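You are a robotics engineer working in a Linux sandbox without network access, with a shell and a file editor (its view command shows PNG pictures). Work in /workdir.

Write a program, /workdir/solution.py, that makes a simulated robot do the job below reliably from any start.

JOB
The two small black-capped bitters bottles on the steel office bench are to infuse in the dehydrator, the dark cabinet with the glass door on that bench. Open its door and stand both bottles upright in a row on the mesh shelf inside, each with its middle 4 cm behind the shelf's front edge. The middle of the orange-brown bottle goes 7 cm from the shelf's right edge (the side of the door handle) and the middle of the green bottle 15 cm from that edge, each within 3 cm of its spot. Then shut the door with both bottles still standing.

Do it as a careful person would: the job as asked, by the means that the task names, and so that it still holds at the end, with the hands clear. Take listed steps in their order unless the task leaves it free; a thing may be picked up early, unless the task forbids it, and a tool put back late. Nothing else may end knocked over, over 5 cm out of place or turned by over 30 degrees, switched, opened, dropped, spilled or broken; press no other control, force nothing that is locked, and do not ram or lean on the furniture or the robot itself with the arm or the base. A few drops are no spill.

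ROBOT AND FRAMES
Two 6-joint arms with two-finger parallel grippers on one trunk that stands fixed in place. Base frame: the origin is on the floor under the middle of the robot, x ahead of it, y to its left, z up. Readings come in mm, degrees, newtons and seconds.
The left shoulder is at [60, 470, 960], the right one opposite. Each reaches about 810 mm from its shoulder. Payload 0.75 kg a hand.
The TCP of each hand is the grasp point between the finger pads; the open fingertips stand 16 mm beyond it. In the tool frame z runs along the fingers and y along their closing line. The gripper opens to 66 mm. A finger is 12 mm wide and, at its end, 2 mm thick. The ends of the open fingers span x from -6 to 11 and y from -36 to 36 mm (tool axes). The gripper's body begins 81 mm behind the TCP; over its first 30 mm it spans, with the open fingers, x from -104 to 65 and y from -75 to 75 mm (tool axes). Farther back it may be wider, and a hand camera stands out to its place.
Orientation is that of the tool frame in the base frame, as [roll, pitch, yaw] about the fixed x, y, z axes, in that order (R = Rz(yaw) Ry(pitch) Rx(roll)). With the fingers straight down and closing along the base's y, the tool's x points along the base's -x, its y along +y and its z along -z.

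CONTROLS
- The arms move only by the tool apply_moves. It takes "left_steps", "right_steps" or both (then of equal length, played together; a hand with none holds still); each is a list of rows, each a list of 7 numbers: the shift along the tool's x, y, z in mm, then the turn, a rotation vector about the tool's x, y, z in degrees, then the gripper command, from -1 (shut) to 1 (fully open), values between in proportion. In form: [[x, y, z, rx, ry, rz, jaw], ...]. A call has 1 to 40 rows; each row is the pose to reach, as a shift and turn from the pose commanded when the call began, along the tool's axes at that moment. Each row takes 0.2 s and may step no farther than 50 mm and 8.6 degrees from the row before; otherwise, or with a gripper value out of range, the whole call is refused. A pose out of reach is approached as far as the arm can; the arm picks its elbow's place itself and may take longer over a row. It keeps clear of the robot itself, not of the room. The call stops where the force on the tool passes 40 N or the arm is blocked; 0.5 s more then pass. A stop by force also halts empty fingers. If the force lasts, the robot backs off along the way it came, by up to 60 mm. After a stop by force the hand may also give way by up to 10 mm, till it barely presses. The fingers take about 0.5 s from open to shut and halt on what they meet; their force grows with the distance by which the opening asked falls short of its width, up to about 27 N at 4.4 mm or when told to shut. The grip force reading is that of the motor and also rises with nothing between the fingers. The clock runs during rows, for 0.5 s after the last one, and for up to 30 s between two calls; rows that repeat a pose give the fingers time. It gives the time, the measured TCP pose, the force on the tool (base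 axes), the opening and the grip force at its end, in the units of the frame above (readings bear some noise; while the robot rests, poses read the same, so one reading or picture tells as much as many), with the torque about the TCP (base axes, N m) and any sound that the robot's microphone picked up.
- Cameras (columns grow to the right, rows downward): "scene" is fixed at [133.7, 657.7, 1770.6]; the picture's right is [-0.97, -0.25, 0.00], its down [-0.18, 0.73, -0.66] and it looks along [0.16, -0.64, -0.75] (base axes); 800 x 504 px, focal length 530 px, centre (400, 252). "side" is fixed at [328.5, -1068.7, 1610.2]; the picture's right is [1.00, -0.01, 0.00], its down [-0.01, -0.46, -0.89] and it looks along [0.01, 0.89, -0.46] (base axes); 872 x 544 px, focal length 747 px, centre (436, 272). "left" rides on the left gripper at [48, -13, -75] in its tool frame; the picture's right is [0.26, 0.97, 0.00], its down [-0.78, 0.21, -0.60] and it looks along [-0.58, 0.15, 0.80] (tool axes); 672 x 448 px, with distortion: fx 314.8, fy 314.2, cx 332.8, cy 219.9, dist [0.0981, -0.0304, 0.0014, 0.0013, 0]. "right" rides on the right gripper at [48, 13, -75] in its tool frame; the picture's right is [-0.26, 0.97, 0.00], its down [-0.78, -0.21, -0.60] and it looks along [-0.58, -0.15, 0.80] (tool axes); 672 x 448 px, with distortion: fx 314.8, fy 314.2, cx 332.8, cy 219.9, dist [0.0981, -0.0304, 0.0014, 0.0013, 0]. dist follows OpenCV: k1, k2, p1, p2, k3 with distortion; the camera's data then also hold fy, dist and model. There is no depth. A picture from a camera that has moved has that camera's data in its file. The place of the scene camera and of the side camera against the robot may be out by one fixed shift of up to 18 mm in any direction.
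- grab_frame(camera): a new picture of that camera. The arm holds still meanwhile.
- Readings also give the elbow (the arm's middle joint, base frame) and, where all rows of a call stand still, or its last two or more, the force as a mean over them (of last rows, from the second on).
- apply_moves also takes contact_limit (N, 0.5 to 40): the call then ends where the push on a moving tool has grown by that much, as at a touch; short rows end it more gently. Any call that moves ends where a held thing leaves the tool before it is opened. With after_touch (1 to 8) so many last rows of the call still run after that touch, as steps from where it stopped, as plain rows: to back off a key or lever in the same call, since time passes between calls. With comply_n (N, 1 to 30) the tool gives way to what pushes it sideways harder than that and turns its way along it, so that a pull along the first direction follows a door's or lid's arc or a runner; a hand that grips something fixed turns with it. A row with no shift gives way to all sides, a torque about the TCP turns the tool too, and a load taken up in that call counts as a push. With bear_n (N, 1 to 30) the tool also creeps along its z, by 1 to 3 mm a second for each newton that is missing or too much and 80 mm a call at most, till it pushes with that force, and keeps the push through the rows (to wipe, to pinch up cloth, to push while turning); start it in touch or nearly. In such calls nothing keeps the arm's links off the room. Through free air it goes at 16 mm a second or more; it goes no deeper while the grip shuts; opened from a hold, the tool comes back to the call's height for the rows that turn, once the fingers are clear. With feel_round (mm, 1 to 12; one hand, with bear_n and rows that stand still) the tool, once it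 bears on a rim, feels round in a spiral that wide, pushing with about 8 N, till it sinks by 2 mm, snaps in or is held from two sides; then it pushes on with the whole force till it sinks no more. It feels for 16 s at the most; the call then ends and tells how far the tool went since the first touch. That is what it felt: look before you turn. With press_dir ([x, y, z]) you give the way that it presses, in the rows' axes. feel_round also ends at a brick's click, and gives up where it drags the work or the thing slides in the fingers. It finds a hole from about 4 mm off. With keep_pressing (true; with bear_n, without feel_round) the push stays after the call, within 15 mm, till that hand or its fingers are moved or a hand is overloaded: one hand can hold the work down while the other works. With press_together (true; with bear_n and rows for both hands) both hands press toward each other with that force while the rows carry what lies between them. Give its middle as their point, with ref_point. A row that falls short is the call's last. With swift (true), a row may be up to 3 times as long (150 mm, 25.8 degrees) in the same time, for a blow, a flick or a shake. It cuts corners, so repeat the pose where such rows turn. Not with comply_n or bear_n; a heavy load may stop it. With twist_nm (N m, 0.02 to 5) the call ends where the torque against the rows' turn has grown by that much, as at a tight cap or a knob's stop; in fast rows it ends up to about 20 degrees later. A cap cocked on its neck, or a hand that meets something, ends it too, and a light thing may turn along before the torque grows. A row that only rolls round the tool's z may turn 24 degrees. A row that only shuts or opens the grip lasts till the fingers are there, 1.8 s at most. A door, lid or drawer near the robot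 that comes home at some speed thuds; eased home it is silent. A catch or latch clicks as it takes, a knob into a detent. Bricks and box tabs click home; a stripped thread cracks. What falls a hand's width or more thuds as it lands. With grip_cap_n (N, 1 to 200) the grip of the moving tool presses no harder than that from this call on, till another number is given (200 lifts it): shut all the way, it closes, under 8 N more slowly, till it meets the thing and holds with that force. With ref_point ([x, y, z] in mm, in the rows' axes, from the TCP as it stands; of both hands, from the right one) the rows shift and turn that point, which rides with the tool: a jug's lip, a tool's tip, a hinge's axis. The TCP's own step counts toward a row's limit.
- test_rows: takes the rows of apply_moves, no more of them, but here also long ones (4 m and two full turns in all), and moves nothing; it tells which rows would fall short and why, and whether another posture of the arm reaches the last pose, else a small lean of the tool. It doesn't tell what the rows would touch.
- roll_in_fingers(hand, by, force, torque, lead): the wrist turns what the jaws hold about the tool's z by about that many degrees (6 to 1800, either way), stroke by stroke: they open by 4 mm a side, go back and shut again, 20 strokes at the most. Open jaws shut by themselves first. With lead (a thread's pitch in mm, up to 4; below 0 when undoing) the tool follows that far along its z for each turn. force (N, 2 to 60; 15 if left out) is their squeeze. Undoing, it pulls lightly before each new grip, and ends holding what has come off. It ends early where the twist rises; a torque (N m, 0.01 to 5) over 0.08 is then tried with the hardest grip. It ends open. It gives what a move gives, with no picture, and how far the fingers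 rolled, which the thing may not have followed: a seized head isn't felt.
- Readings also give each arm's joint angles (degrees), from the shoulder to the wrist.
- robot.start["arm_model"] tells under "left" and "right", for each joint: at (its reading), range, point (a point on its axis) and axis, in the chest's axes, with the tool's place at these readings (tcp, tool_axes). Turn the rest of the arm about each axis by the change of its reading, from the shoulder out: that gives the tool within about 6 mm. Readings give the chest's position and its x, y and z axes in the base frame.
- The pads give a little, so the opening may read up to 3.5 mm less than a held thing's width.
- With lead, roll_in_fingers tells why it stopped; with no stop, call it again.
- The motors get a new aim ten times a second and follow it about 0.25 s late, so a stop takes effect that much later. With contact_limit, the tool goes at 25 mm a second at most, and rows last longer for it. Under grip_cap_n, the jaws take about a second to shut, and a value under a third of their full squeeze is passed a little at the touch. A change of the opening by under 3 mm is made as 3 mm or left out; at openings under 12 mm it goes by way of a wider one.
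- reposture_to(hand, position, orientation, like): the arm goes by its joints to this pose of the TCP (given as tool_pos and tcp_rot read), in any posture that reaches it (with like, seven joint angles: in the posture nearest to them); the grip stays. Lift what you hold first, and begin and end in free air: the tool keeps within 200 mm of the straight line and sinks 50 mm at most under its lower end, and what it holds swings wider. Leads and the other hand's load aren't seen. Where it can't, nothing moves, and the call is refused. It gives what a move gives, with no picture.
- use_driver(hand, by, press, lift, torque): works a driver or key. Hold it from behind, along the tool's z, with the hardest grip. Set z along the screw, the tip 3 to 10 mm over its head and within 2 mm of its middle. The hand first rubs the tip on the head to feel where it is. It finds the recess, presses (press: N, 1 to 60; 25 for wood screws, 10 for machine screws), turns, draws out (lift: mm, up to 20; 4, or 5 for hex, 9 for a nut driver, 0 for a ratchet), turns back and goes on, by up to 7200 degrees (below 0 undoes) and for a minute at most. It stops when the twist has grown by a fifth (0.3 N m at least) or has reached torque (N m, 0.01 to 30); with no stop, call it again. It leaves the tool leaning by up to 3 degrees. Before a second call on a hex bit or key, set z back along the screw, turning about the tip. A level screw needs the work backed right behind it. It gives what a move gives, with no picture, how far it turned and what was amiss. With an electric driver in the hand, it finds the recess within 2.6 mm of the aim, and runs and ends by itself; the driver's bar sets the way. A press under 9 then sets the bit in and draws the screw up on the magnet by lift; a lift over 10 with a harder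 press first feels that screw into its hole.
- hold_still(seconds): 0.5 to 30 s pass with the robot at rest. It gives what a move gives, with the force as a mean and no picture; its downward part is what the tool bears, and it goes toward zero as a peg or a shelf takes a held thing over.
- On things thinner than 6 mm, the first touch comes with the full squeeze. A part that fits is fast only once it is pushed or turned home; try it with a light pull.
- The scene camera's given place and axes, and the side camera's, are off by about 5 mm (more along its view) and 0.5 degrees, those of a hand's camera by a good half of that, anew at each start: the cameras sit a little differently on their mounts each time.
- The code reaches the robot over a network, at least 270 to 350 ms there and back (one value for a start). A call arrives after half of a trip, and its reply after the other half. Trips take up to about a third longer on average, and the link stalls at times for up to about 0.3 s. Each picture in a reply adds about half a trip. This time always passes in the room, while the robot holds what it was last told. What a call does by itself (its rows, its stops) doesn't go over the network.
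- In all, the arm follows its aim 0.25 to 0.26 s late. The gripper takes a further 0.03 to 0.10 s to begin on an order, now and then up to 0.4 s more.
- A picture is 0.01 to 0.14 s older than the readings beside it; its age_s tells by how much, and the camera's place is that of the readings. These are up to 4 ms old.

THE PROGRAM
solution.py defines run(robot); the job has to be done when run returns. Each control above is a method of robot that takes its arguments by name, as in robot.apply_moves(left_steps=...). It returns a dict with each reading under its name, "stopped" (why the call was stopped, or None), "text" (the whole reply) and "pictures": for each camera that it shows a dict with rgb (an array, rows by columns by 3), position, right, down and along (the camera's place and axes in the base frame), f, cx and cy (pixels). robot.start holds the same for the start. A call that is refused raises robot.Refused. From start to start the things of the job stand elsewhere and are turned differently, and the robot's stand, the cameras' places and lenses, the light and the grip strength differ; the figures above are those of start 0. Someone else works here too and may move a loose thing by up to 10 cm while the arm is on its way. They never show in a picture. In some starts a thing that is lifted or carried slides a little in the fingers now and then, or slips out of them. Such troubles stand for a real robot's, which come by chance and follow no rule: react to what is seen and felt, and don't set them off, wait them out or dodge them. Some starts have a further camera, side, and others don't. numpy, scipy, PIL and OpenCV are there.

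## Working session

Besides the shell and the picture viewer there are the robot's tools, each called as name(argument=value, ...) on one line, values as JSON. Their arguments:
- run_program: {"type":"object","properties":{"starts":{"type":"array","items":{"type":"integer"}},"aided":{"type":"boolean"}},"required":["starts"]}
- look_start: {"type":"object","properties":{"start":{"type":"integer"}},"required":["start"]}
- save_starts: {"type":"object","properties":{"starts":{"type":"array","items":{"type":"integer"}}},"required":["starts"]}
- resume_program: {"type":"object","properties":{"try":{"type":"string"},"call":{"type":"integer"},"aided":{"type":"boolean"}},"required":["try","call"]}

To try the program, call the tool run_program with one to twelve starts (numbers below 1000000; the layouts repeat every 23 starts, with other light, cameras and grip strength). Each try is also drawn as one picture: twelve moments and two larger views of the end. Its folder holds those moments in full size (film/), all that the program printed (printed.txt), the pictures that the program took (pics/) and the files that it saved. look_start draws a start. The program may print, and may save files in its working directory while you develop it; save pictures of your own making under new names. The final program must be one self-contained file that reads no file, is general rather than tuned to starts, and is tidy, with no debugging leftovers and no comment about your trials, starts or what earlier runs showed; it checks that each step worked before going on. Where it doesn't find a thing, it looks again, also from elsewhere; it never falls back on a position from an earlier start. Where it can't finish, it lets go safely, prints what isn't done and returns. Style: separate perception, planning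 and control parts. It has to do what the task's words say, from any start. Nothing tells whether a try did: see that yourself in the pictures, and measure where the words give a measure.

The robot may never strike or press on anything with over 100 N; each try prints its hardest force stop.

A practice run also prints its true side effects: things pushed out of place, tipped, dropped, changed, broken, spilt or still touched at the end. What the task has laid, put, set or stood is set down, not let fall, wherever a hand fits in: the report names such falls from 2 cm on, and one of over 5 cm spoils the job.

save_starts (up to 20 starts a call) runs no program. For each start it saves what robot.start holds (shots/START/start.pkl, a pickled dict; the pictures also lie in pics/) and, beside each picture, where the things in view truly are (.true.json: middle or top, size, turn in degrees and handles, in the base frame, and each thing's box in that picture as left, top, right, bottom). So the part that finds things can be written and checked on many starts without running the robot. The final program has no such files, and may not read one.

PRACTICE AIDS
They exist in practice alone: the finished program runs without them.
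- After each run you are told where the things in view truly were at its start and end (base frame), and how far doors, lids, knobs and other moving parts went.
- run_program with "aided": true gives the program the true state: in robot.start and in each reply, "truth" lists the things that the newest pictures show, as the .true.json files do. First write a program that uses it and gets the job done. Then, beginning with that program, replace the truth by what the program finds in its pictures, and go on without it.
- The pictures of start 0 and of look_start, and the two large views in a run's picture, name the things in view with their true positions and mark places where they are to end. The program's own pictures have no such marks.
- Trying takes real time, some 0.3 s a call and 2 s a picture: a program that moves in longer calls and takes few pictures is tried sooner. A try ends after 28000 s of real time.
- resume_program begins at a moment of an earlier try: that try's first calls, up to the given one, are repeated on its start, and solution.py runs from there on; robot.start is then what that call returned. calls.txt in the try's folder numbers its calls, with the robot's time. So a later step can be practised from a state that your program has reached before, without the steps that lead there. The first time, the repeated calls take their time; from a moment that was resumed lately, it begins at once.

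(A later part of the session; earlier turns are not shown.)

```bash
cd /workdir && sed -n 1,520p solution.py
```

```text
"""Stand the two bitters bottles on the dehydrator's shelf and shut its door.

The parts, in order: models (geometry, robot, dehydrator, bottle), perception,
planning, control, and the job itself. Lengths are in mm and angles in degrees.

Most of the work is done in the cabinet frame: its origin is the foot of the door's
hinge on the bench top, x points into the cabinet, y to the left and z up.
A "way" is a hand pose in that frame: [x, y, z, yaw, pitch], pitch positive downward.
A "stop" is a place of a carried bottle: [x, y, z of its foot, yaw of the hand].
"""
from contextlib import suppress
from copy import copy, deepcopy
from dataclasses import dataclass, field, replace
from functools import cache

import cv2
import numpy as np
from scipy.ndimage import map_coordinates
from scipy.spatial.transform import Rotation

# ======================================================================================
# Models: geometry
# ======================================================================================

X, Y, Z = np.eye(3)


def rot(axis, angle):
    """Rotation matrices about the axis 0, 1 or 2, for any array of angles."""
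    angle = np.radians(angle)
    i, j = (axis + 1) % 3, (axis + 2) % 3
    R = np.zeros(np.shape(angle) + (3, 3))
    R[..., axis, axis] = 1
    R[..., i, i] = R[..., j, j] = np.cos(angle)
    R[..., j, i] = np.sin(angle)
    R[..., i, j] = -np.sin(angle)
    return R


def pose(R, p):
    T = np.zeros(np.broadcast_shapes(np.shape(R)[:-2], np.shape(p)[:-1]) + (4, 4))
    T[..., :3, :3], T[..., :3, 3], T[..., 3, 3] = R, p, 1
    return T


def inverse(T):
    R = np.swapaxes(T[..., :3, :3], -1, -2)
    return pose(R, -(R @ T[..., :3, 3:])[..., 0])


def transform(T, points):
    """Points (n, 3) under one pose or under each of many."""
    return points @ np.swapaxes(T[..., :3, :3], -1, -2) + T[..., None, :3, 3]


def nudge(six):
    """The pose that a shift and a rotation vector stand for."""
    return pose(Rotation.from_rotvec(six[3:], degrees=True).as_matrix(), six[:3])


def shift_and_turn(T):
    """The shift and the rotation vector of a pose."""
    turn = Rotation.from_matrix(T[..., :3, :3]).as_rotvec(degrees=True)
    return np.concatenate([T[..., :3, 3], turn], -1)


def length(v):
    return np.sqrt((v * v).sum(-1))


def unit(v):
    return v / np.maximum(length(v), 1e-9)[..., None]


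def ramp(value, low, high):
    return np.clip((value - low) / (high - low), 0, 1)


def grid(*axes):
    """All combinations of the given values, one to a row."""
    return np.stack(np.meshgrid(*axes, indexing="ij"), -1).reshape(-1, len(axes)).astype(float)


def way_pose(way):
    way = np.asarray(way, float)
    return pose(rot(2, way[..., 3]) @ rot(1, 90 + way[..., 4]), way[..., :3])


def way_of(T):
    """The way nearest to a hand pose."""
    yaw = np.degrees(np.arctan2(-T[0, 1], T[1, 1]))
    ahead = rot(2, -yaw) @ T[:3, 2]
    return np.array([*T[:3, 3], yaw, np.degrees(np.arctan2(-ahead[2], ahead[0]))])


def moved(way, ahead=0.0, up=0.0, along=0.0):
    """A way shifted level ahead, straight up, and along the fingers."""
    way = np.array(way, float)
    way[..., :3] += ahead * rot(2, way[..., 3])[..., 0] + up * Z + along * way_pose(way)[..., :3, 2]
    return way


# ======================================================================================
# Models: robot
# ======================================================================================

SIDES = ("right", "left")
SHOULDER = {"right": np.array([60.0, -470, 960]), "left": np.array([60.0, 470, 960])}
UPPER_ARM = np.array([59.55, 0, 300])
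FOREARM = 300.0
HAND = 199.75
FULL_OPENING = 66.0
JOINT_LOW = np.array([-105.0, -100, 20, -174, 10, -174])
JOINT_HIGH = np.array([105.0, 69, 166, 174, 125, 174])
# Sag in degrees for each mm that a degree of the joint lifts the hand; friction in degrees, and its rise with the sag.
SAG = np.array([0, 0.19, 0.07, 0.07, 0.04, 0])
LOAD_SAG = np.array([0, 0.07, 0.03, 0.2, 0.12, 0])
FRICTION = np.array([0.15, 0.15, 0.4, 0.22, 0.15, 0.07])
FRICTION_RISE = np.array([0, 0.5, 0.1, 0, 0, 0])


def other_side(side):
    return SIDES[1 - SIDES.index(side)]


def joints_of(reading, side):
    """The six joint angles, with the same sense of turning for both arms."""
    q = np.delete(np.array(reading[f"{side}_joint angles"], float), 2)
    return q if side == "right" else q * [-1, 1, 1, -1, 1, -1]


def tool_of(reading, side):
    R = Rotation.from_euler("xyz", reading[f"{side}_tcp_rot"], degrees=True).as_matrix()
    return pose(R, reading[f"{side}_tool_pos"])


def links(q, side):
    """The poses of upper arm, forearm and tool in the base frame."""
    upper = rot(2, q[..., 0]) @ rot(1, q[..., 1])
    fore = upper @ rot(1, q[..., 2]) @ rot(2, q[..., 3])
    tool = fore @ rot(1, q[..., 4]) @ rot(2, q[..., 5])
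    elbow = SHOULDER[side] + upper @ UPPER_ARM
    tip = elbow + FOREARM * fore[..., 2] + HAND * tool[..., 2]
    return pose(upper, SHOULDER[side]), pose(fore, elbow), pose(tool, tip)


def forward(q, side):
    return links(q, side)[2]


def solve_joints(T, side):
    """Joint angles for tool poses, elbow up; out of reach, the arm is taken as stretched."""
    wrist = T[..., :3, 3] - HAND * T[..., :3, 2] - SHOULDER[side]
    upper, kink = length(UPPER_ARM), np.arctan2(UPPER_ARM[0], UPPER_ARM[2])
    bend = np.arccos(np.clip((length(wrist) ** 2 - upper ** 2 - FOREARM ** 2) / (2 * upper * FOREARM), -1, 1))
    lean = np.arctan2(length(wrist[..., :2]), wrist[..., 2])
    lean = lean - np.arctan2(FOREARM * np.sin(bend), upper + FOREARM * np.cos(bend))
    arm = np.degrees([np.arctan2(wrist[..., 1], wrist[..., 0]), lean - kink, bend + kink])
    M = np.swapaxes(rot(2, arm[0]) @ rot(1, arm[1] + arm[2]), -1, -2) @ T[..., :3, :3]
    hand = np.degrees([np.arctan2(M[..., 1, 2], M[..., 0, 2]), np.arccos(np.clip(M[..., 2, 2], -1, 1)),
                       np.arctan2(M[..., 2, 1], -M[..., 2, 0])])
    return np.stack([*arm, *hand], -1)


def joint_lag(q, side, loaded):
    """How far the joints hang behind their commands by weight, and how much more friction holds them back."""
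    steps = 0.5 * np.eye(6)
    rise = (forward(q[..., None, :] + steps, side) - forward(q[..., None, :] - steps, side))[..., 2, 3]
    sag = (SAG + loaded * LOAD_SAG) * rise
    return sag, FRICTION + FRICTION_RISE * np.abs(sag)


def finger_balls(opening):
    """Balls (x, y, z, radius) that fill the two fingers, in the tool frame."""
    balls = []
    for z in (14.5, 8, 0, -9, -20, -32, -45):
        part = (16 - z) / 61
        radius = 1.5 + 9.5 * part
        for x in np.linspace(-6 - 14 * part + radius, 11 + 12 * part - radius, 3):
            balls += [[x, s * (opening / 2 + radius), z, radius] for s in (1, -1)]
    balls += [[x, s * (opening / 2 + 17), -66, 16] for x in (-9, 11) for s in (1, -1)]
    return np.array(balls)


def hand_balls(side, opening):
    """Fingers, rail, motor, bracket and camera, in the tool frame."""
    camera_y = 13 if side == "right" else -13
    body = [[x, y, -96, 15] for x in (-10, 10) for y in (-62, -40, -14, 14, 40, 62)]
    body += [[0, 0, z, r] for z, r in ((-125, 34), (-160, 34), (-200, 42))]
    body += [[-84, 0, -116, 25], [-84, 0, -138, 25], [-52, 0, -130, 25]]
    body += [[34, camera_y, -95, 10], [53, camera_y, -84, 15]]
    return np.vstack([finger_balls(opening), body])


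UPPER_BALLS = np.array([[0, 0, z, 28] for z in (110, 155, 200, 245)] + [[0, 0, 290, 36]], float)
FORE_BALLS = np.array([[0, 0, z, r] for z, r in ((0, 44), (45, 42), (90, 30), (130, 28), (170, 28),
                                                 (205, 36), (250, 40))], float)


def arm_balls(q, side, opening):
    """Centres (base frame) and radii of balls that cover an arm."""
    parts = (UPPER_BALLS, FORE_BALLS, hand_balls(side, opening))
    centres = [transform(T, balls[:, :3]) for T, balls in zip(links(q, side), parts)]
    return np.concatenate(centres, -2), np.concatenate([balls[:, 3] for balls in parts])


# ======================================================================================
# Models: dehydrator and bottles
# ======================================================================================

BENCH_HEIGHT = 900.0
BENCH_FRONT, BENCH_RIGHT = -185.0, -465.0
STANDING_ROOM = np.array([[BENCH_FRONT + 38, BENCH_RIGHT + 42], [0, -240]])     # corners, for a bottle's middle
MIDDLE = -166.0
SHELF_HEIGHT, SHELF_FRONT, SHELF_RIGHT = 64.0, 25.0, -316.0
RIM_BACK, RIM_TOP, TAB_TOP, CEILING = 31.0, 73.0, 91.5, 260.0
DOOR_WIDTH, AJAR_ANGLE = 334.0, 10.0
HANDLE, HANDLE_RADIUS = np.array([-34.0, -306, 0]), 5.2

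# Boxes are given as [lowest corner, highest corner].
CABINET_BOXES = np.array([
    [[1, -335.4, CEILING], [410, 3.4, 329]],            # hood with the control panel
    [[12, -335, 0], [410, -326, CEILING]],              # right wall
    [[12, -6, 0], [410, 3, CEILING]],                   # left wall
    [[12, -335, 0], [410, 3, 31]],                      # floor
    [[335, -335, 0], [410, 3, CEILING]],                # back wall
    [[15, -205.5, 61], [29, -126.5, TAB_TOP]],          # the shelf's pull tab
    [[26.8, -311, 60], [RIM_BACK, -21, RIM_TOP]],       # its front rim
    [[26.8, -316, 60], [325, -307, RIM_TOP]],           # its right rim
], float)
KEEP_OUT_BOXES = np.array([
    [[-7, -280, 281], [1, -252, 309]],                  # the DRY key
    [[-130, 30, 0], [500, 1500, 220]],                  # the things left of the cabinet
    [[480, -2000, 0], [600, 2000, 1000]],               # the wall behind it
], float)
DOOR_BOX = np.array([[0, -DOOR_WIDTH, 12], [8, 2.5, 258]], float)
HANDLE_BOXES = np.array([
    [[-39, -311, 85], [-29, -301, 188]],
    [[-34, -311, 180], [0, -301, 190]],
    [[-34, -311, 80], [0, -301, 90]],
], float)

COLOURS = ("orange", "green")
SPOT = {"orange": np.array([SHELF_FRONT + 40, SHELF_RIGHT + 70, SHELF_HEIGHT]),
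        "green": np.array([SHELF_FRONT + 40, SHELF_RIGHT + 150, SHELF_HEIGHT])}
SPOT_TOLERANCE = 30.0
BODY_RADIUS, SHOULDER_FOOT = 34.0, 92.0
CAP_RADIUS, CAP_FOOT, CAP_TOP = 15.7, 114.0, 145.0


def box_distance(points, box):
    beyond = np.maximum(box[0] - points, points - box[1])
    return length(np.maximum(beyond, 0)) + np.minimum(beyond.max(-1), 0)


@dataclass
class Bottle:
    """A bottle: the middle of its base, and the direction from there to its cap."""
    foot: np.ndarray
    axis: np.ndarray = field(default_factory=Z.copy)

    @property
    def upright(self):
        return self.axis[2] > 0.95

    @property
    def on_shelf(self):
        return self.foot[0] > SHELF_FRONT and -326 < self.foot[1] < -6 and self.foot[2] > SHELF_HEIGHT - 15

    @property
    def past_rim(self):
        return self.on_shelf and self.foot[0] > RIM_BACK + BODY_RADIUS + 3

    @property
    def near_standing_room(self):
        """Whether it stands on the part of the bench where it may be left, or hangs just over it."""
        return self.foot[2] < 30 and box_distance(self.foot[:2], STANDING_ROOM) <= 0

    @property
    def floor(self):
        """The height of what it stands on, or is held over."""
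        return SHELF_HEIGHT if self.on_shelf else 0.0

    def at(self, height):
        return self.foot + np.multiply.outer(height, self.axis)

    def under(self, T):
        return Bottle(transform(T, self.foot[None])[0], T[:3, :3] @ self.axis)

    def ring(self, height, radius, count):
        first = unit(np.cross(self.axis, X if abs(self.axis[0]) < 0.7 else Y))
        turn = np.linspace(0, 2 * np.pi, count, endpoint=False)[:, None]
        return self.at(height) + radius * (np.cos(turn) * first + np.sin(turn) * np.cross(self.axis, first))

    def balls(self):
        """Balls (x, y, z, radius) that fill the bottle."""
        core = np.c_[self.at(np.array([34.0, 56, 78, 116, 129])), [BODY_RADIUS] * 3 + [CAP_RADIUS] * 2]
        base = np.c_[self.ring(4, BODY_RADIUS - 4, 16), np.full(16, 4)]
        top = np.c_[self.ring(CAP_TOP - 3, CAP_RADIUS - 3, 6), np.full(6, 3)]
        return np.vstack([core, base, top])

    def distance(self, points):
        height = (points - self.foot) @ self.axis
        radial = length(points - self.at(height))

        def drum(radius, low, high):
            out = np.stack([radial - radius, np.maximum(low - height, height - high)], -1)
            return length(np.maximum(out, 0)) + np.minimum(out.max(-1), 0)

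        slope = unit(np.array([CAP_FOOT - SHOULDER_FOOT, BODY_RADIUS - CAP_RADIUS]))
        shoulder = (radial - BODY_RADIUS) * slope[0] + (height - SHOULDER_FOOT) * slope[1]
        body = np.maximum(drum(BODY_RADIUS, 0, CAP_FOOT), shoulder)
        return np.minimum(body, drum(CAP_RADIUS, CAP_FOOT, CAP_TOP))


# ======================================================================================
# Perception: pictures
# ======================================================================================

SHADE, BRIGHTEST = 0, 1
LAYER = {"orange": 2, "green": 3}
MODEL_ACCURACY = 0.7


def white_balance(rgb):
    """Channel gains that make the mostly grey room come out grey."""
    rgb = rgb.reshape(-1, 3).astype(float)
    mean = rgb.mean(1)
    usable = (mean > 50) & (mean < 230)
    if usable.sum() < 1000:
        return np.ones(3)
    return 1 / np.median(rgb[usable] / mean[usable, None], axis=0)


class View:
    """One picture. Calibration.place sets where its camera is in the cabinet frame."""

    def __init__(self, camera, picture, reading, gains):
        self.camera = camera
        self.joints = {side: joints_of(reading, side) for side in SIDES}
        self.openings = {side: reading[f"{side}_grip_width"] for side in SIDES}
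        axes = np.array([picture["right"], picture["down"], picture["along"]], float).T
        self.given = pose(Rotation.from_matrix(axes).as_matrix(), picture["position"])
        self.focal = np.array([picture["f"], picture.get("fy", picture["f"])], float)
        self.centre = np.array([picture["cx"], picture["cy"]], float)
        self.dist = np.array(picture.get("dist", np.zeros(5)), float)
        self.pose, self.zoom, self.robot_depth = None, 1.0, None
        self._digest((picture["rgb"] * gains).astype(np.float32))

    def _digest(self, rgb):
        self.rgb, self.size = rgb, np.array(rgb.shape[1::-1])
        red, green, blue = np.moveaxis(rgb, -1, 0)
        layers = [np.sqrt(rgb.mean(2) + 4), np.sqrt(rgb.max(2) + 4),
                  (red - green) / 12, (2 * green - red - blue) / 12]
        self.layers = np.array([cv2.GaussianBlur(layer, (0, 0), 0.8) for layer in layers])
        smooth = cv2.GaussianBlur(rgb, (0, 0), 1.2)
        redness, yellowness = np.moveaxis(-np.diff(np.log(smooth + 6), axis=2), -1, 0)
        self.tint = {"orange": ramp(redness, 0.25, 0.5) * ramp(yellowness, 0.05, 0.25),
                     "green": ramp(yellowness, 0.25, 0.5) * ramp(redness, 0.1, -0.02)}
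        self.black = ramp(smooth.max(2), 95, 60) * (1 - self.tint["orange"] - self.tint["green"])

    def suited_to(self, points):
        """The view, made coarser if its pixels are finer at these points than the models are true."""
        factor = MODEL_ACCURACY * self.focal[0] / np.median(length(points - self.eye))
        if factor < 1.2:
            return self
        coarse = copy(self)
        coarse._digest(cv2.resize(self.rgb, (self.size / factor).astype(int), interpolation=cv2.INTER_AREA))
        scale = coarse.size / self.size
        coarse.focal, coarse.centre = self.focal * scale, (self.centre + 0.5) * scale - 0.5
        return coarse

    @property
    def eye(self):
        return self.pose[:3, 3]

    def pixels(self, local, zoom=None):
        """Pixels of points in the camera's frame; points out of its sight land far outside."""
        depth = np.maximum(local[..., 2], 1.0)
        x, y = local[..., 0] / depth, local[..., 1] / depth
        r = x * x + y * y
        unseen = (r > 2.5) | (local[..., 2] < 5)
        if self.dist.any():
            k1, k2, p1, p2, k3 = self.dist
            gain = 1 + r * (k1 + r * (k2 + r * k3))
            x, y = (x * gain + 2 * p1 * x * y + p2 * (r + 2 * x * x),
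                    y * gain + 2 * p2 * x * y + p1 * (r + 2 * y * y))
        uv = np.stack([x, y], -1) * self.focal * (zoom or self.zoom) + self.centre
        return np.where(unseen[..., None], -1000.0, uv)

    def project(self, points):
        return self.pixels((points - self.eye) @ self.pose[:3, :3])

    def inside(self, uv):
        return ((uv > 3) & (uv < self.size - 4)).all(-1)

    def index(self, uv, step=1):
        """Row and column of pixels, in a picture that is smaller by the given step."""
        uv = (np.clip(uv + 0.5, 0, self.size - 1) / step).astype(int)
        return uv[..., 1], uv[..., 0]

    def cover_with(self, centres, radii):
        """Note how far the camera sees before it meets one of these balls (the robot's arms)."""
        columns, rows = (np.arange(0, n, 4) + 1.5 for n in self.size)
        matrix = np.diag([*self.focal, 1.0])
        matrix[:2, 2] = self.centre
        flat = cv2.undistortPoints(grid(rows, columns)[:, None, ::-1].copy(), matrix, self.dist)[:, 0]
        local = (centres - self.eye) @ self.pose[:3, :3]
        keep = length(local) > radii + 3
        along = unit(np.c_[flat, np.ones(len(flat))]) @ local[keep].T
        hit = (along > 0) & (length(local[keep]) ** 2 - along ** 2 < radii[keep] ** 2)
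        self.robot_depth = np.where(hit, along, np.inf).min(1).reshape(len(rows), len(columns))

    def in_sight(self, points):
        """Whether points lie in the picture and in front of the robot's arms."""
        uv = self.project(points)
        return self.inside(uv) & (length(points - self.eye) < self.robot_depth[self.index(uv, 4)])


def behind_box(eye, points, box):
    ray = eye - points + 1e-6
    first, second = (box[0] + 1.5 - points) / ray, (box[1] - 1.5 - points) / ray
    near, far = np.minimum(first, second).max(-1), np.maximum(first, second).min(-1)
    return (near < far) & (far > 0) & (near < 1)


def hidden(eye, points, door, bottles):
    """Whether the cabinet, its door or one of these bottles lies between the points and the eye.

    With door None the cabinet's place is not known yet, and nothing counts as hidden.
    """
    if door is None:
        return np.zeros(len(points), bool)
    turn = rot(2, -door)
    result = behind_box(eye @ turn, points @ turn, DOOR_BOX)
    for box in CABINET_BOXES:
        result |= behind_box(eye, points, box)
    ray = eye - points
    for ball in (ball for bottle in bottles for ball in bottle.balls()):
        part = np.clip(((ball[:3] - points) * ray).sum(-1) / (ray * ray).sum(-1), 0, 1)
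        result |= length(points + part[..., None] * ray - ball[:3]) < ball[3] + 3
    return result


# ======================================================================================
# Perception: outlines and their match with a picture
# ======================================================================================

@dataclass
class Outline:
    """Sample points on edges that a picture should show."""
    point: np.ndarray
    tangent: np.ndarray
    rise: np.ndarray        # toward the side where the layer is brighter; zero if unknown
    layer: np.ndarray
    faces: np.ndarray       # normals of the two faces that meet at the edge
    on_door: np.ndarray

    def __len__(self):
        return len(self.point)

    def __getitem__(self, chosen):
        return Outline(*(column[chosen] for column in vars(self).values()))

    @staticmethod
    def joined(parts):
        return Outline(*map(np.concatenate, zip(*(vars(part).values() for part in parts))))

    @staticmethod
    def of(point, tangent, rise=(0, 0, 0), layer=SHADE, faces=(-X, -X), on_door=False):
        n = len(point)
        return Outline(point, np.broadcast_to(tangent, (n, 3)), np.broadcast_to(rise, (n, 3)),
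                       np.full(n, layer), np.broadcast_to(faces, (n, 2, 3)), np.full(n, on_door))

    @staticmethod
    def line(start, end, count, **kind):
        start, end = np.array(start, float), np.array(end, float)
        part = (np.arange(count)[:, None] + 0.5) / count
        return Outline.of(start + part * (end - start), unit(end - start), **kind)

    def turned(self, angle):
        """The outline with its samples on the door opened further by this angle."""
        turn = rot(2, -angle * self.on_door)
        point, tangent, rise = ((turn @ v[..., None])[..., 0] for v in (self.point, self.tangent, self.rise))
        return replace(self, point=point, tangent=tangent, rise=rise, faces=self.faces @ np.swapaxes(turn, 1, 2))

    def facing(self, eye):
        """For each sample and both its faces, the cosine between normal and line of sight."""
        return (self.faces * unit(eye[..., None, :] - self.point)[..., None, :]).sum(-1)

    def in_picture(self, view):
        """Pixels, normals and expected signs of the brightness step."""
        uv = view.project(self.point)
        tangent = view.project(self.point + 0.5 * self.tangent) - uv
        normal = unit(np.c_[-tangent[:, 1], tangent[:, 0]])
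        return uv, normal, np.sign(((view.project(self.point + 0.5 * self.rise) - uv) * normal).sum(1))


def housing_outline():
    """The cabinet's outer edges, with the display and the key on its panel."""
    line = Outline.line
    right, left, top, back = -335.4, 3.4, 328.5, 410
    parts = [line([1, right + 6, top], [1, left - 6, top], 24, faces=(-X, Z)),
             line([back, right + 6, top], [back, left - 6, top], 16, faces=(X, Z)),
             line([1, right + 9, 260.8], [1, left - 9, 260.8], 30, rise=Z),
             line([1, -60.2, 308.5], [1, -169.9, 308.5], 14, rise=Z),
             line([1, -60.2, 283], [1, -169.9, 283], 14, rise=-Z),
             line([1, -60.2, 285], [1, -60.2, 306.5], 5, rise=Y),
             line([1, -169.9, 285], [1, -169.9, 306.5], 5, rise=-Y)]
    for y, out in ((right, -Y), (left, Y)):
        parts += [line([8, y, top], [back - 8, y, top], 20, faces=(out, Z)),
                  line([8, y, 260.8], [back - 8, y, 260.8], 16, faces=(out, out)),
                  line([20, y, 0.5], [back - 20, y, 0.5], 12, faces=(out, out)),
                  line([1, y, 266], [1, y, 325], 7, faces=(-X, out)),
                  line([back, y, 30], [back, y, 325], 10, faces=(X, out))]
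    radial = rot(0, np.arange(0, 360, 20)) @ Y
    parts.append(Outline.of([-4.5, -266, 295] + 13.6 * radial, np.cross(X, radial), -radial, LAYER["orange"]))
    return Outline.joined(parts)
```

```bash
cd /workdir && sed -n 520,1010p solution.py
```

```text
def interior_outline():
    """What the open door lays bare: sill, walls, the shelf's rim and tab, and the fan."""
    line = Outline.line
    parts = [line([12.2, -316, 31.1], [12.2, -16, 31.1], 26, rise=-Z),
             line([15, -201, TAB_TOP], [15, -131, TAB_TOP], 8),
             line([15, -201, 61.2], [15, -131, 61.2], 8, rise=Z)]
    for side in (1, -1):
        wall, near, far = MIDDLE + side * np.array([159.8, 50, 135])
        parts += [line([12.2, wall, 45], [12.2, wall, 250], 20, rise=side * Y),
                  line([26.8, near, 73.1], [26.8, far, 73.1], 10, rise=-Z),
                  line([26.8, near, 62], [26.8, far, 62], 10, rise=Z)]
    for arm in rot(0, np.arange(0, 360, 90)) @ Y:
        for out in (np.cross(X, arm), -np.cross(X, arm)):
            edge = np.array([331.9, MIDDLE, 170]) + 13.9 * out
            parts.append(line(edge + 18 * arm, edge + 55 * arm, 3, rise=-out))
    return Outline.joined(parts)


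def door_outline(eye, angle):
    """The edges of the door and of its handle against what lies behind them."""
    parts = []
    for x, face in ((1.5, -X), (7.5, X)):
        for start, end, out in (([x, -333.5, 20], [x, -333.5, 250], -Y), ([x, 2.5, 20], [x, 2.5, 250], Y),
                                ([x, -10, 12.2], [x, -325, 12.2], -Z), ([x, -10, 258], [x, -325, 258], Z)):
            if angle > AJAR_ANGLE or out[2] <= 0:
                parts.append(Outline.line(start, end, 20, faces=(face, out), on_door=True))
    sheet = Outline.joined(parts).turned(angle)
    parts = [sheet[sheet.facing(eye).prod(1) < 0]]
    toward = unit((eye @ rot(2, -angle) - HANDLE) * [1, 1, 0])
    for out in (np.cross(toward, Z), np.cross(Z, toward)):
        edge = HANDLE + HANDLE_RADIUS * out
        bar = Outline.line(edge + 98 * Z, edge + 170 * Z, 8, rise=-out, faces=(toward, toward), on_door=True)
        parts.append(bar.turned(angle))
    return Outline.joined(parts)


HOUSING, INTERIOR = housing_outline(), interior_outline()
CAP_PROFILE = ((112.3, 15.85), (144.1, 15.85), (145, 15))
LIQUID_PROFILE = ((62, 31.1), (92, 31.1), (96.7, 29.2))
GLASS_PROFILE = ((62, 34), (92, 34), (97.5, 32), (113, 18))


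def silhouette(bottle, profile, eye, count):
    """Points, tangents and outward directions round a convex part of a bottle, given as (height, radius)."""
    rings = np.vstack([bottle.ring(height, radius, 48) for height, radius in profile])
    middle = rings.mean(0)
    sight = unit(middle - eye)
    across = unit(np.cross(sight, bottle.axis))
    flat = (rings - eye) @ np.c_[across, np.cross(sight, across)] / ((rings - eye) @ sight)[:, None]
    hull = rings[cv2.convexHull(flat.astype(np.float32), returnPoints=False)[:, 0]]
    hull = np.vstack([hull, hull[:1]])
    run = np.r_[0, np.cumsum(length(np.diff(hull, axis=0)))]
    marks = np.linspace(0, run[-1], count, endpoint=False)
    point, further = (np.stack([np.interp(marks + d, run, v) for v in hull.T], 1) for d in (0, 0.5))
    return point, unit(further - point), unit(point - middle)


def bottle_outline(view, bottle, colour):
    """The edges of the black cap, and above the label those of the liquid and, from near by, of the glass."""
    def clear_of_cap(points):
        gaps = [length(np.cross(bottle.at(height) - view.eye, unit(points - view.eye))) for height in (118, 136)]
        return np.min(gaps, axis=0) > CAP_RADIUS + 2

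    def height(points):
        return (points - bottle.foot) @ bottle.axis

    from_below = height(view.eye) < CAP_FOOT
    point, tangent, outward = silhouette(bottle, CAP_PROFILE, view.eye, 48)
    on_black = view.black[view.index(view.project(point + 8 * outward))] > 0.5
    cap = Outline.of(point, tangent, outward * ~on_black[:, None], BRIGHTEST)
    parts = [cap[height(point) > 120] if from_below else cap]

    point, tangent, outward = silhouette(bottle, LIQUID_PROFILE, view.eye, 64)
    liquid = Outline.of(point, tangent, -outward, LAYER[colour])
    parts.append(liquid[(height(point) > 64) & (clear_of_cap(point) | from_below)])
    if length(bottle.at(100) - view.eye) < view.focal[0]:
        point, tangent, _ = silhouette(bottle, GLASS_PROFILE, view.eye, 48)
        parts.append(Outline.of(point, tangent)[(height(point) > 64) & clear_of_cap(point)])
    return Outline.joined(parts)


def match_edges(view, outline, reach):
    """For each sample the pixel of the best edge along its normal, the normal, and whether there is one."""
    uv, normal, sign = outline.in_picture(view)
    offsets = np.arange(-reach - 1, reach + 1.01, 0.25)
    probes = uv[:, None] + normal[:, None] * offsets[:, None]
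    layer = np.broadcast_to(outline.layer[:, None], probes.shape[:2])
    values = map_coordinates(view.layers, [layer, probes[..., 1], probes[..., 0]], order=1, mode="nearest")
    step, offsets = values[:, 4:] - values[:, :-4], offsets[2:-2]
    step = np.where(sign[:, None] == 0, np.abs(step), step * sign[:, None])
    peak = np.zeros(step.shape, bool)
    peak[:, 1:-1] = (step[:, 1:-1] >= step[:, :-2]) & (step[:, 1:-1] > step[:, 2:]) & (step[:, 1:-1] > 0.2)
    best = np.argmax(peak * np.sqrt(np.abs(step)) * np.exp(-0.7 * (offsets / reach) ** 2), 1)
    return uv + normal * offsets[best, None], normal, peak.any(1) & view.inside(uv)


def agreement(view, outline):
    """The share of an outline's samples that lie on edges of the picture."""
    if not len(outline):
        return 0.0
    target, normal, found = match_edges(view, outline, 2.5)
    miss = ((view.project(outline.point) - target) * normal).sum(1)
    return (found * np.exp(-(miss / 1.3) ** 2)).sum() / (len(outline) + 8)


def edge_scores(view, outline, shifted, blur):
    """How well the outline lies on the picture's edges, for each of many guesses of its pixels."""
    _, normal, sign = outline.in_picture(view)
    smooth = np.array([cv2.GaussianBlur(layer, (0, 0), blur) for layer in view.layers])
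    down, right = np.gradient(smooth * blur, axis=(1, 2))
    at = (outline.layer, *view.index(shifted))
    step = right[at] * normal[:, 0] + down[at] * normal[:, 1]
    step = np.where(sign == 0, 0.7 * np.abs(step), step * sign)
    return (np.tanh(step / 0.6) * view.inside(shifted)).sum(-1)


def slopes(function, at, step=0.01):
    """The function's value, and its derivatives along a further, last axis."""
    value = function(at)
    return value, np.stack([(function(at + step * e) - value) / step for e in np.eye(len(at))], -1)


def starting_points(view, outline, uv, jacobian, spread, count):
    """A few distinct guesses of the unknowns that put the outline near edges, by random search."""
    _, sizes, directions = np.linalg.svd(jacobian.reshape(2 * len(uv), -1), full_matrices=False)
    sizes, directions = sizes[:6] / np.sqrt(len(uv)) + 1e-6, directions[:6]
    motion = np.moveaxis(jacobian @ directions.T, -1, 0).reshape(len(sizes), -1)
    random = np.random.default_rng(0)
    draws = 1.1 * random.normal(size=(int(min(500 * spread, 6000)), len(sizes)))
    for blur, jitter in ((np.clip(spread / 5, 1.2, 2.5), 1.5), (1.2, 0)):
        scores = edge_scores(view, outline, uv + (draws @ motion).reshape(len(draws), -1, 2), blur)
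        scores -= 0.002 * len(uv) * (draws ** 2).sum(1)
        best = []
        for _ in range(20 if jitter else count):
            best.append(draws[scores.argmax()])
            scores[length((draws - best[-1]) * sizes) < 2] = -np.inf
        draws = np.repeat(best, 150, axis=0)
        draws += np.minimum(jitter / sizes, 1) * random.normal(size=draws.shape)
    return np.array(best) @ directions


def fit_outline(view, lay, count, noise, tries):
    """Find the unknowns, each with a standard normal prior, that lay an outline on the picture.

    lay(unknowns) places the view and returns the outline as it would then lie.
    Returns the unknowns, their information matrix and the number of samples that agree.
    """
    def pixels(unknowns):
        points = lay(unknowns).point
        return view.project(points)

    uv, jacobian = slopes(pixels, np.zeros(count))
    jacobian = jacobian * (np.abs(jacobian).max((1, 2)) < 2000)[:, None, None]
    spread = np.median(length(jacobian.reshape(len(uv), -1)))
    starts = np.zeros((1, count))
    if spread > 1.5:
        starts = starting_points(view, lay(starts[0]), uv, jacobian, spread, tries)

    results = []
    for unknowns in starts:
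        for reach in (5, 3.5, 2.5, 2, 2) if spread > 4 else (4, 2.5, 2):
            target, normal, found = match_edges(view, lay(unknowns), reach)
            miss, slope = slopes(lambda u: ((pixels(u) - target) * normal).sum(1), unknowns)
            found &= np.abs(slope).max(1) < 2000
            miss, slope, step = miss[found], slope[found], np.zeros(count)
            for _ in range(4):
                weight = 1 / (1 + ((miss + slope @ step) / (reach / 3.5)) ** 2) / noise ** 2
                information = np.eye(count) + slope.T @ (slope * weight[:, None])
                step = -np.linalg.solve(information, unknowns + slope.T @ (weight * miss))
            unknowns = unknowns + step
        agreeing = np.exp(-(miss + slope @ step) ** 2).sum()
        results.append((agreeing - 0.5 * unknowns @ unknowns, unknowns, information, agreeing))
    _, unknowns, information, agreeing = max(results, key=lambda result: result[0])
    lay(unknowns)
    return unknowns, information, agreeing


# ======================================================================================
# Perception: the cabinet, and the errors of joints and cameras
# ======================================================================================

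class Calibration:
    """A Kalman filter for the cabinet's place, the door's angle, and the errors of joints and cameras."""

    PLACE, DOOR = np.arange(4), 4
    JOINTS = {"right": np.arange(5, 11), "left": np.arange(11, 17)}
    CAMERA = {name: np.arange(17 + 7 * k, 24 + 7 * k) for k, name in enumerate(SIDES + ("scene", "side"))}
    JOINT_DRIFT = np.array([0.05, 0.08, 0.08, 0.2, 0.2, 0.15])

    def __init__(self, x, y, yaw, doubt=18.0):
        self.state = np.zeros(45)
        self.state[self.PLACE] = x, y, BENCH_HEIGHT, yaw
        joints = [0.6, 0.8, 0.8, 2.8, 2.5, 1.5]
        on_hand, fixed = [2.2] * 3 + [0.35] * 3 + [0.012], [10] * 3 + [0.45] * 3 + [0.012]
        self.covariance = np.diag(np.square([doubt, doubt, 1, 2.5, 0.2] + 2 * joints + 2 * on_hand + 2 * fixed))

    @property
    def door(self):
        return float(self.state[self.DOOR])

    def cabinet(self, state=None):
        """The cabinet frame in the base frame."""
        place = (self.state if state is None else state)[self.PLACE]
        return pose(rot(2, place[3]), place[:3])

    def offsets(self, side):
        """What has to be added to an arm's joint readings."""
        return self.state[self.JOINTS[side]]

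    def hand(self, side, joints):
        """The true pose of a hand in the cabinet frame."""
        return inverse(self.cabinet()) @ forward(joints + self.offsets(side), side)

    def arm(self, side, joints, opening):
        """Balls that cover an arm, in the cabinet frame."""
        centres, radii = arm_balls(joints + self.offsets(side), side, opening)
        return transform(inverse(self.cabinet()), centres), radii

    def expect_door(self, angle, doubt):
        self.state[self.DOOR] = angle
        self.covariance[self.DOOR], self.covariance[:, self.DOOR] = 0, 0
        self.covariance[self.DOOR, self.DOOR] = doubt ** 2

    def loosen(self, side, factor=1.0):
        """Allow for the change of the joints' errors with posture and load."""
        joints = self.JOINTS[side]
        self.covariance[joints, joints] += (factor * self.JOINT_DRIFT) ** 2

    def place(self, view, state=None):
        state = self.state if state is None else state
        T, errors = view.given, state[self.CAMERA[view.camera]]
        if view.camera in SIDES:
            q = view.joints[view.camera]
            read, true = forward(np.array([q, q + state[self.JOINTS[view.camera]]]), view.camera)
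            T = true @ inverse(read) @ T
        view.pose, view.zoom = inverse(self.cabinet(state)) @ T @ nudge(errors[:6]), 1 + errors[6]

    def prepare(self, view):
        """Place a view and mark what the arms hide in it."""
        self.place(view)
        centres, radii = [], []
        for side in SIDES:
            balls = self.arm(side, view.joints[side], view.openings[side])
            centres.append(balls[0])
            radii.append(balls[1] + (3 if side == view.camera else 8))
        view.cover_with(np.vstack(centres), np.concatenate(radii))

    def expected_outline(self, view, bottles):
        """The cabinet's edges that a view should show."""
        parts = [HOUSING, door_outline(view.eye, self.door)] + [INTERIOR] * (self.door > 30)
        outline = Outline.joined(parts)
        shown = (outline.facing(view.eye).max(1) > 0.12) | outline.on_door
        shown &= view.in_sight(outline.point) & ~hidden(view.eye, outline.point, self.door, bottles)
        return outline[shown]

    def door_agreement(self, view, bottles):
        """How well the part of the door that moves the most matches a view."""
        outline = self.expected_outline(view, bottles)
        return agreement(view, outline[outline.on_door & (length(outline.point[:, :2]) > 100)])

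    def likeliest_door(self, views, bottles):
        """The door's angle that some placed views bear out best."""
        trial = deepcopy(self)

        def merit(angle):
            trial.state[self.DOOR] = angle
            return sum(trial.door_agreement(view, bottles) ** 2 for view in views)

        return max(np.arange(0, 105.1, 0.5), key=merit)

    def confirm_door(self, view, angle, bottles):
        """Fit the door's angle in a view from a guess, and adopt it if the view bears it out. Tells if it does."""
        trial = deepcopy(self)
        trial.expect_door(angle, 3)
        enough = 0.55 if angle < AJAR_ANGLE else 0.42       # the cabinet's own edges resemble the shut door's
        if not trial.absorb(view, bottles) or trial.door_agreement(view, bottles) < enough:
            return False
        if view.camera in SIDES:
            self.state, self.covariance = trial.state, trial.covariance
        self.expect_door(trial.door, 0.4)
        return True

    def level(self, view, point, height):
        """Learn from a point that a hand's view shows, and whose true height is known. Returns it corrected."""
        local = transform(inverse(view.pose), point[None])

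        def placed(state):
            self.place(view, state)
            return transform(view.pose, local)[0]

        slope = slopes(placed, self.state)[1][2]
        gain = self.covariance @ slope / (slope @ self.covariance @ slope + 1.5 ** 2)
        self.state = self.state + gain * (height - point[2])
        self.covariance = self.covariance - np.outer(gain, slope @ self.covariance)
        return placed(self.state)

    def absorb(self, view, bottles=(), tries=5):
        """Learn from the cabinet's edges in a view. Returns how many samples agree; 0 if it fails."""
        self.prepare(view)
        outline = self.expected_outline(view, bottles)
        if len(outline) < 30:
            return 0
        fitted = view.suited_to(outline.point)
        used = np.r_[self.PLACE, self.DOOR, self.CAMERA[view.camera], self.JOINTS.get(view.camera, [])].astype(int)
        root = np.linalg.cholesky(self.covariance[np.ix_(used, used)])
        gain = np.linalg.solve(root, self.covariance[used]).T

        def lay(unknowns):
            state = self.state + gain @ unknowns
            self.place(fitted, state)
            return outline.turned(state[self.DOOR] - self.door)

        noise = 1.5 if view.camera in SIDES else 3.0
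        unknowns, information, agreeing = fit_outline(fitted, lay, len(used), noise, tries)
        good = agreeing > max(22, 0.4 * len(outline)) and unknowns @ unknowns < 45
        if good:
            self.state = self.state + gain @ unknowns
            self.covariance = self.covariance - gain @ (np.eye(len(used)) - np.linalg.inv(information)) @ gain.T
        self.prepare(view)
        return agreeing if good else 0


# ======================================================================================
# Perception: bottles
# ======================================================================================

# Probes on a bottle's outline as seen from the side: (height, distance from the axis).
ON_LIQUID = np.vstack([grid([68, 78, 88], [-23, 0, 23]), grid([99], [-14, 14])])
OFF_LIQUID = np.vstack([grid([55, 85], [-43, 43]), grid([150], [-22, 22])])
ON_CAP = grid([125, 138], [-10, 0, 10])


def likeness(view, colour, feet, axes):
    """From 0 to 1: how much the colours in a view look like this bottle in each of many poses."""
    across = unit(np.cross(axes, view.eye - feet - 90 * axes))

    def mean(layer, probes, unseen):
        points = feet[:, None] + probes[:, :1] * axes[:, None] + probes[:, 1:] * across[:, None]
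        seen = view.in_sight(points)
        return ((layer[view.index(view.project(points))] * seen).sum(1) + unseen) / (seen.sum(1) + 1)

    tint = view.tint[colour]
    liquid = mean(tint, ON_LIQUID, 0.2) - mean(tint, OFF_LIQUID, 0.2)
    return np.maximum(liquid, 0) * mean(view.black, ON_CAP, 0.4)


def shows_through_glass(view, colour, bottle):
    """Whether the colours in a view, dimmed by the shut door, bear out that a bottle stands there."""
    return likeness(view, colour, bottle.foot[None], bottle.axis[None])[0] > 0.13


def track_bottle(view, colour, bottle, doubt, door, others=(), sway=0.0):
    """Fit a bottle's outline from a guess. doubt is in mm along x, y and z, sway in degrees.

    Returns the bottle and the share of its visible outline that agrees with the picture.
    """
    outline = bottle_outline(view, bottle, colour)
    outline = outline[view.in_sight(outline.point) & ~hidden(view.eye, outline.point, door, others)]
    if len(outline) < 14:
        return bottle, 0.0
    pivot = pose(np.eye(3), bottle.at(130))
    scale = np.r_[doubt, np.full(3, sway)]

    def motion(unknowns):
        return pivot @ nudge(unknowns * scale) @ inverse(pivot)

    def lay(unknowns):
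        return replace(outline, point=transform(motion(unknowns), outline.point))

    unknowns, _, agreeing = fit_outline(view.suited_to(outline.point), lay, 6, 1.0, 3)
    return bottle.under(motion(unknowns)), agreeing / (len(outline) + 4)


def track_standing(view, colour, bottle, door, others):
    """A standing bottle as a view shows it near where it is expected, or None."""
    for doubt in (5, 2):
        bottle, share = track_bottle(view, colour, bottle, [doubt, doubt, 1.2], door, others)
    return bottle if share > 0.5 else None


def track_held(view, colour, bottle):
    """A bottle in the fingers as the hand's camera shows it, or None.

    It counts as tilted, or as having slid far, only if that explains the picture clearly better.
    """
    best, least = None, 0.45
    for slide, sway in grid([0, 12, 24], [0, 9]):
        seen = Bottle(bottle.at(-slide), bottle.axis)
        for part in (1, 0.4, 0.2):
            seen, share = track_bottle(view, colour, seen, part * np.array([4, 4, 7]), None, sway=part * sway)
        if share > least:
            best, least = seen, share + 0.1
        if sway and least > 0.75:
            break
    return best


def on_bench(points, slack):
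    """Whether points lie over the free part of the bench, in front of the cabinet or to its right."""
    x, y = points[..., 0], points[..., 1]
    within = (x > BENCH_FRONT - slack) & (x < 400) & (y > BENCH_RIGHT - slack) & (y < 50)
    return within & ((x < slack - 20) | (y < slack - 355))


def resting_poses(lying):
    """Feet and axes of the ways in which a bottle may stand, or lie, on the bench or on the shelf."""
    step = 10 if lying else 6
    bench = grid(np.arange(-250, 400, step), np.arange(-550, 100, step), [0])
    bench = bench[on_bench(bench, slack=10)]
    shelf = grid(np.arange(40, 290, step), np.arange(-290, -40, step), [SHELF_HEIGHT])
    places = np.vstack([bench, shelf])
    if not lying:
        return places, np.tile(Z, (len(places), 1))
    axes = rot(2, np.arange(0, 360, 15)) @ X
    feet = places[:, None] + BODY_RADIUS * Z - 60 * axes
    return feet.reshape(-1, 3), np.tile(axes, (len(places), 1))


def find_bottle(view, colour, poses, door=None, others=()):
    """Search a placed view for a bottle near one of these poses. Returns the bottle, or None."""
    feet, axes = poses
    middles = feet + 80 * axes
    near = cv2.dilate(view.tint[colour], np.ones((15, 15)))
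    keep = view.inside(view.project(middles)) & (near[view.index(view.project(middles))] > 0.5)
    keep[keep] = ~hidden(view.eye, middles[keep] + 30 * axes[keep], door, ())
    feet, axes = feet[keep], axes[keep]
    scores, best, best_merit = likeness(view, colour, feet, axes), None, 0.17
    for _ in range(4):
        if not len(scores) or scores.max() < 0.22:
            break
        k = scores.argmax()
        bottle = Bottle(feet[k], axes[k])
        for doubt in (5, 2):
            bottle, share = track_bottle(view, colour, bottle, [doubt, doubt, 0.5], door, others,
                                         sway=0 if bottle.upright else doubt)
        alike = likeness(view, colour, bottle.foot[None], bottle.axis[None])[0]
        if share > 0.4 and share * alike > best_merit:
            best, best_merit = bottle, share * alike
        scores[length(feet + 130 * axes - feet[k] - 130 * axes[k]) < 12] = 0
    return best


# ======================================================================================
# Perception: first search for the cabinet
# ======================================================================================

def edge_maps(view):
    """For twelve directions, at half size: how near a straight edge across that direction is."""
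    down, right = np.gradient(view.layers[SHADE])
    maps = []
    for angle in np.arange(12) * np.pi / 12:
        across = np.abs(right * np.cos(angle) + down * np.sin(angle))
        along = np.abs(down * np.cos(angle) - right * np.sin(angle))
        edges = cv2.GaussianBlur(ramp(across - 2.5 * along, 0.03, 0.25).astype(np.float32), (0, 0), 1.5)
        near = cv2.GaussianBlur(cv2.dilate(edges, np.ones((7, 7)))[::2, ::2], (0, 0), 1.2)
        maps.append(near - cv2.blur(near, (31, 31)))
    return np.array(maps)


def bottles_in_base(views):
    """The feet, in the base frame, of the standing bottles that the fixed cameras show."""
    calibration, feet = Calibration(0, 0, 0), {}
    places = grid(np.arange(150, 900, 6), np.arange(-800, 700, 6), [0])
    for view in views:
        calibration.prepare(view)
        for colour in COLOURS:
            bottle = find_bottle(view, colour, (places, np.tile(Z, (len(places), 1))))
            if bottle:
                feet.setdefault(colour, bottle.foot + BENCH_HEIGHT * Z)
    return np.array(list(feet.values())).reshape(-1, 3)


def cabinet_guesses(views, count):
    """The likeliest places (x, y, yaw) of the cabinet: by its edges, and with the bottles on its bench."""
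    outline = HOUSING[HOUSING.layer == SHADE][::3]
    maps, feet = [edge_maps(view) for view in views], bottles_in_base(views)
    spots = grid(np.arange(320, 800, 12), np.arange(-450, 650, 12), [BENCH_HEIGHT])
    places, scores = [], []
    for yaw in np.arange(-66, 67, 3):
        cabinets = pose(rot(2, yaw), spots)
        score = np.zeros(len(spots))
        for view, edges in zip(views, maps):
            T = inverse(view.given) @ cabinets
            uv = view.pixels(transform(T, outline.point))
            tangent = view.pixels(transform(T, outline.point + outline.tangent)) - uv
            direction = np.round(np.arctan2(tangent[..., 0], -tangent[..., 1]) / np.pi * 12).astype(int) % 12
            shown = view.inside(uv) & (outline.facing(inverse(T)[:, :3, 3]).max(-1) > 0.1)
            score += (edges[(direction, *view.index(uv, 2))] * shown).sum(1)
        places.append(np.c_[spots[:, :2], np.full(len(spots), yaw)])
        scores.append(score * 1.3 ** on_bench(transform(inverse(cabinets), feet), slack=10).sum(1))
```

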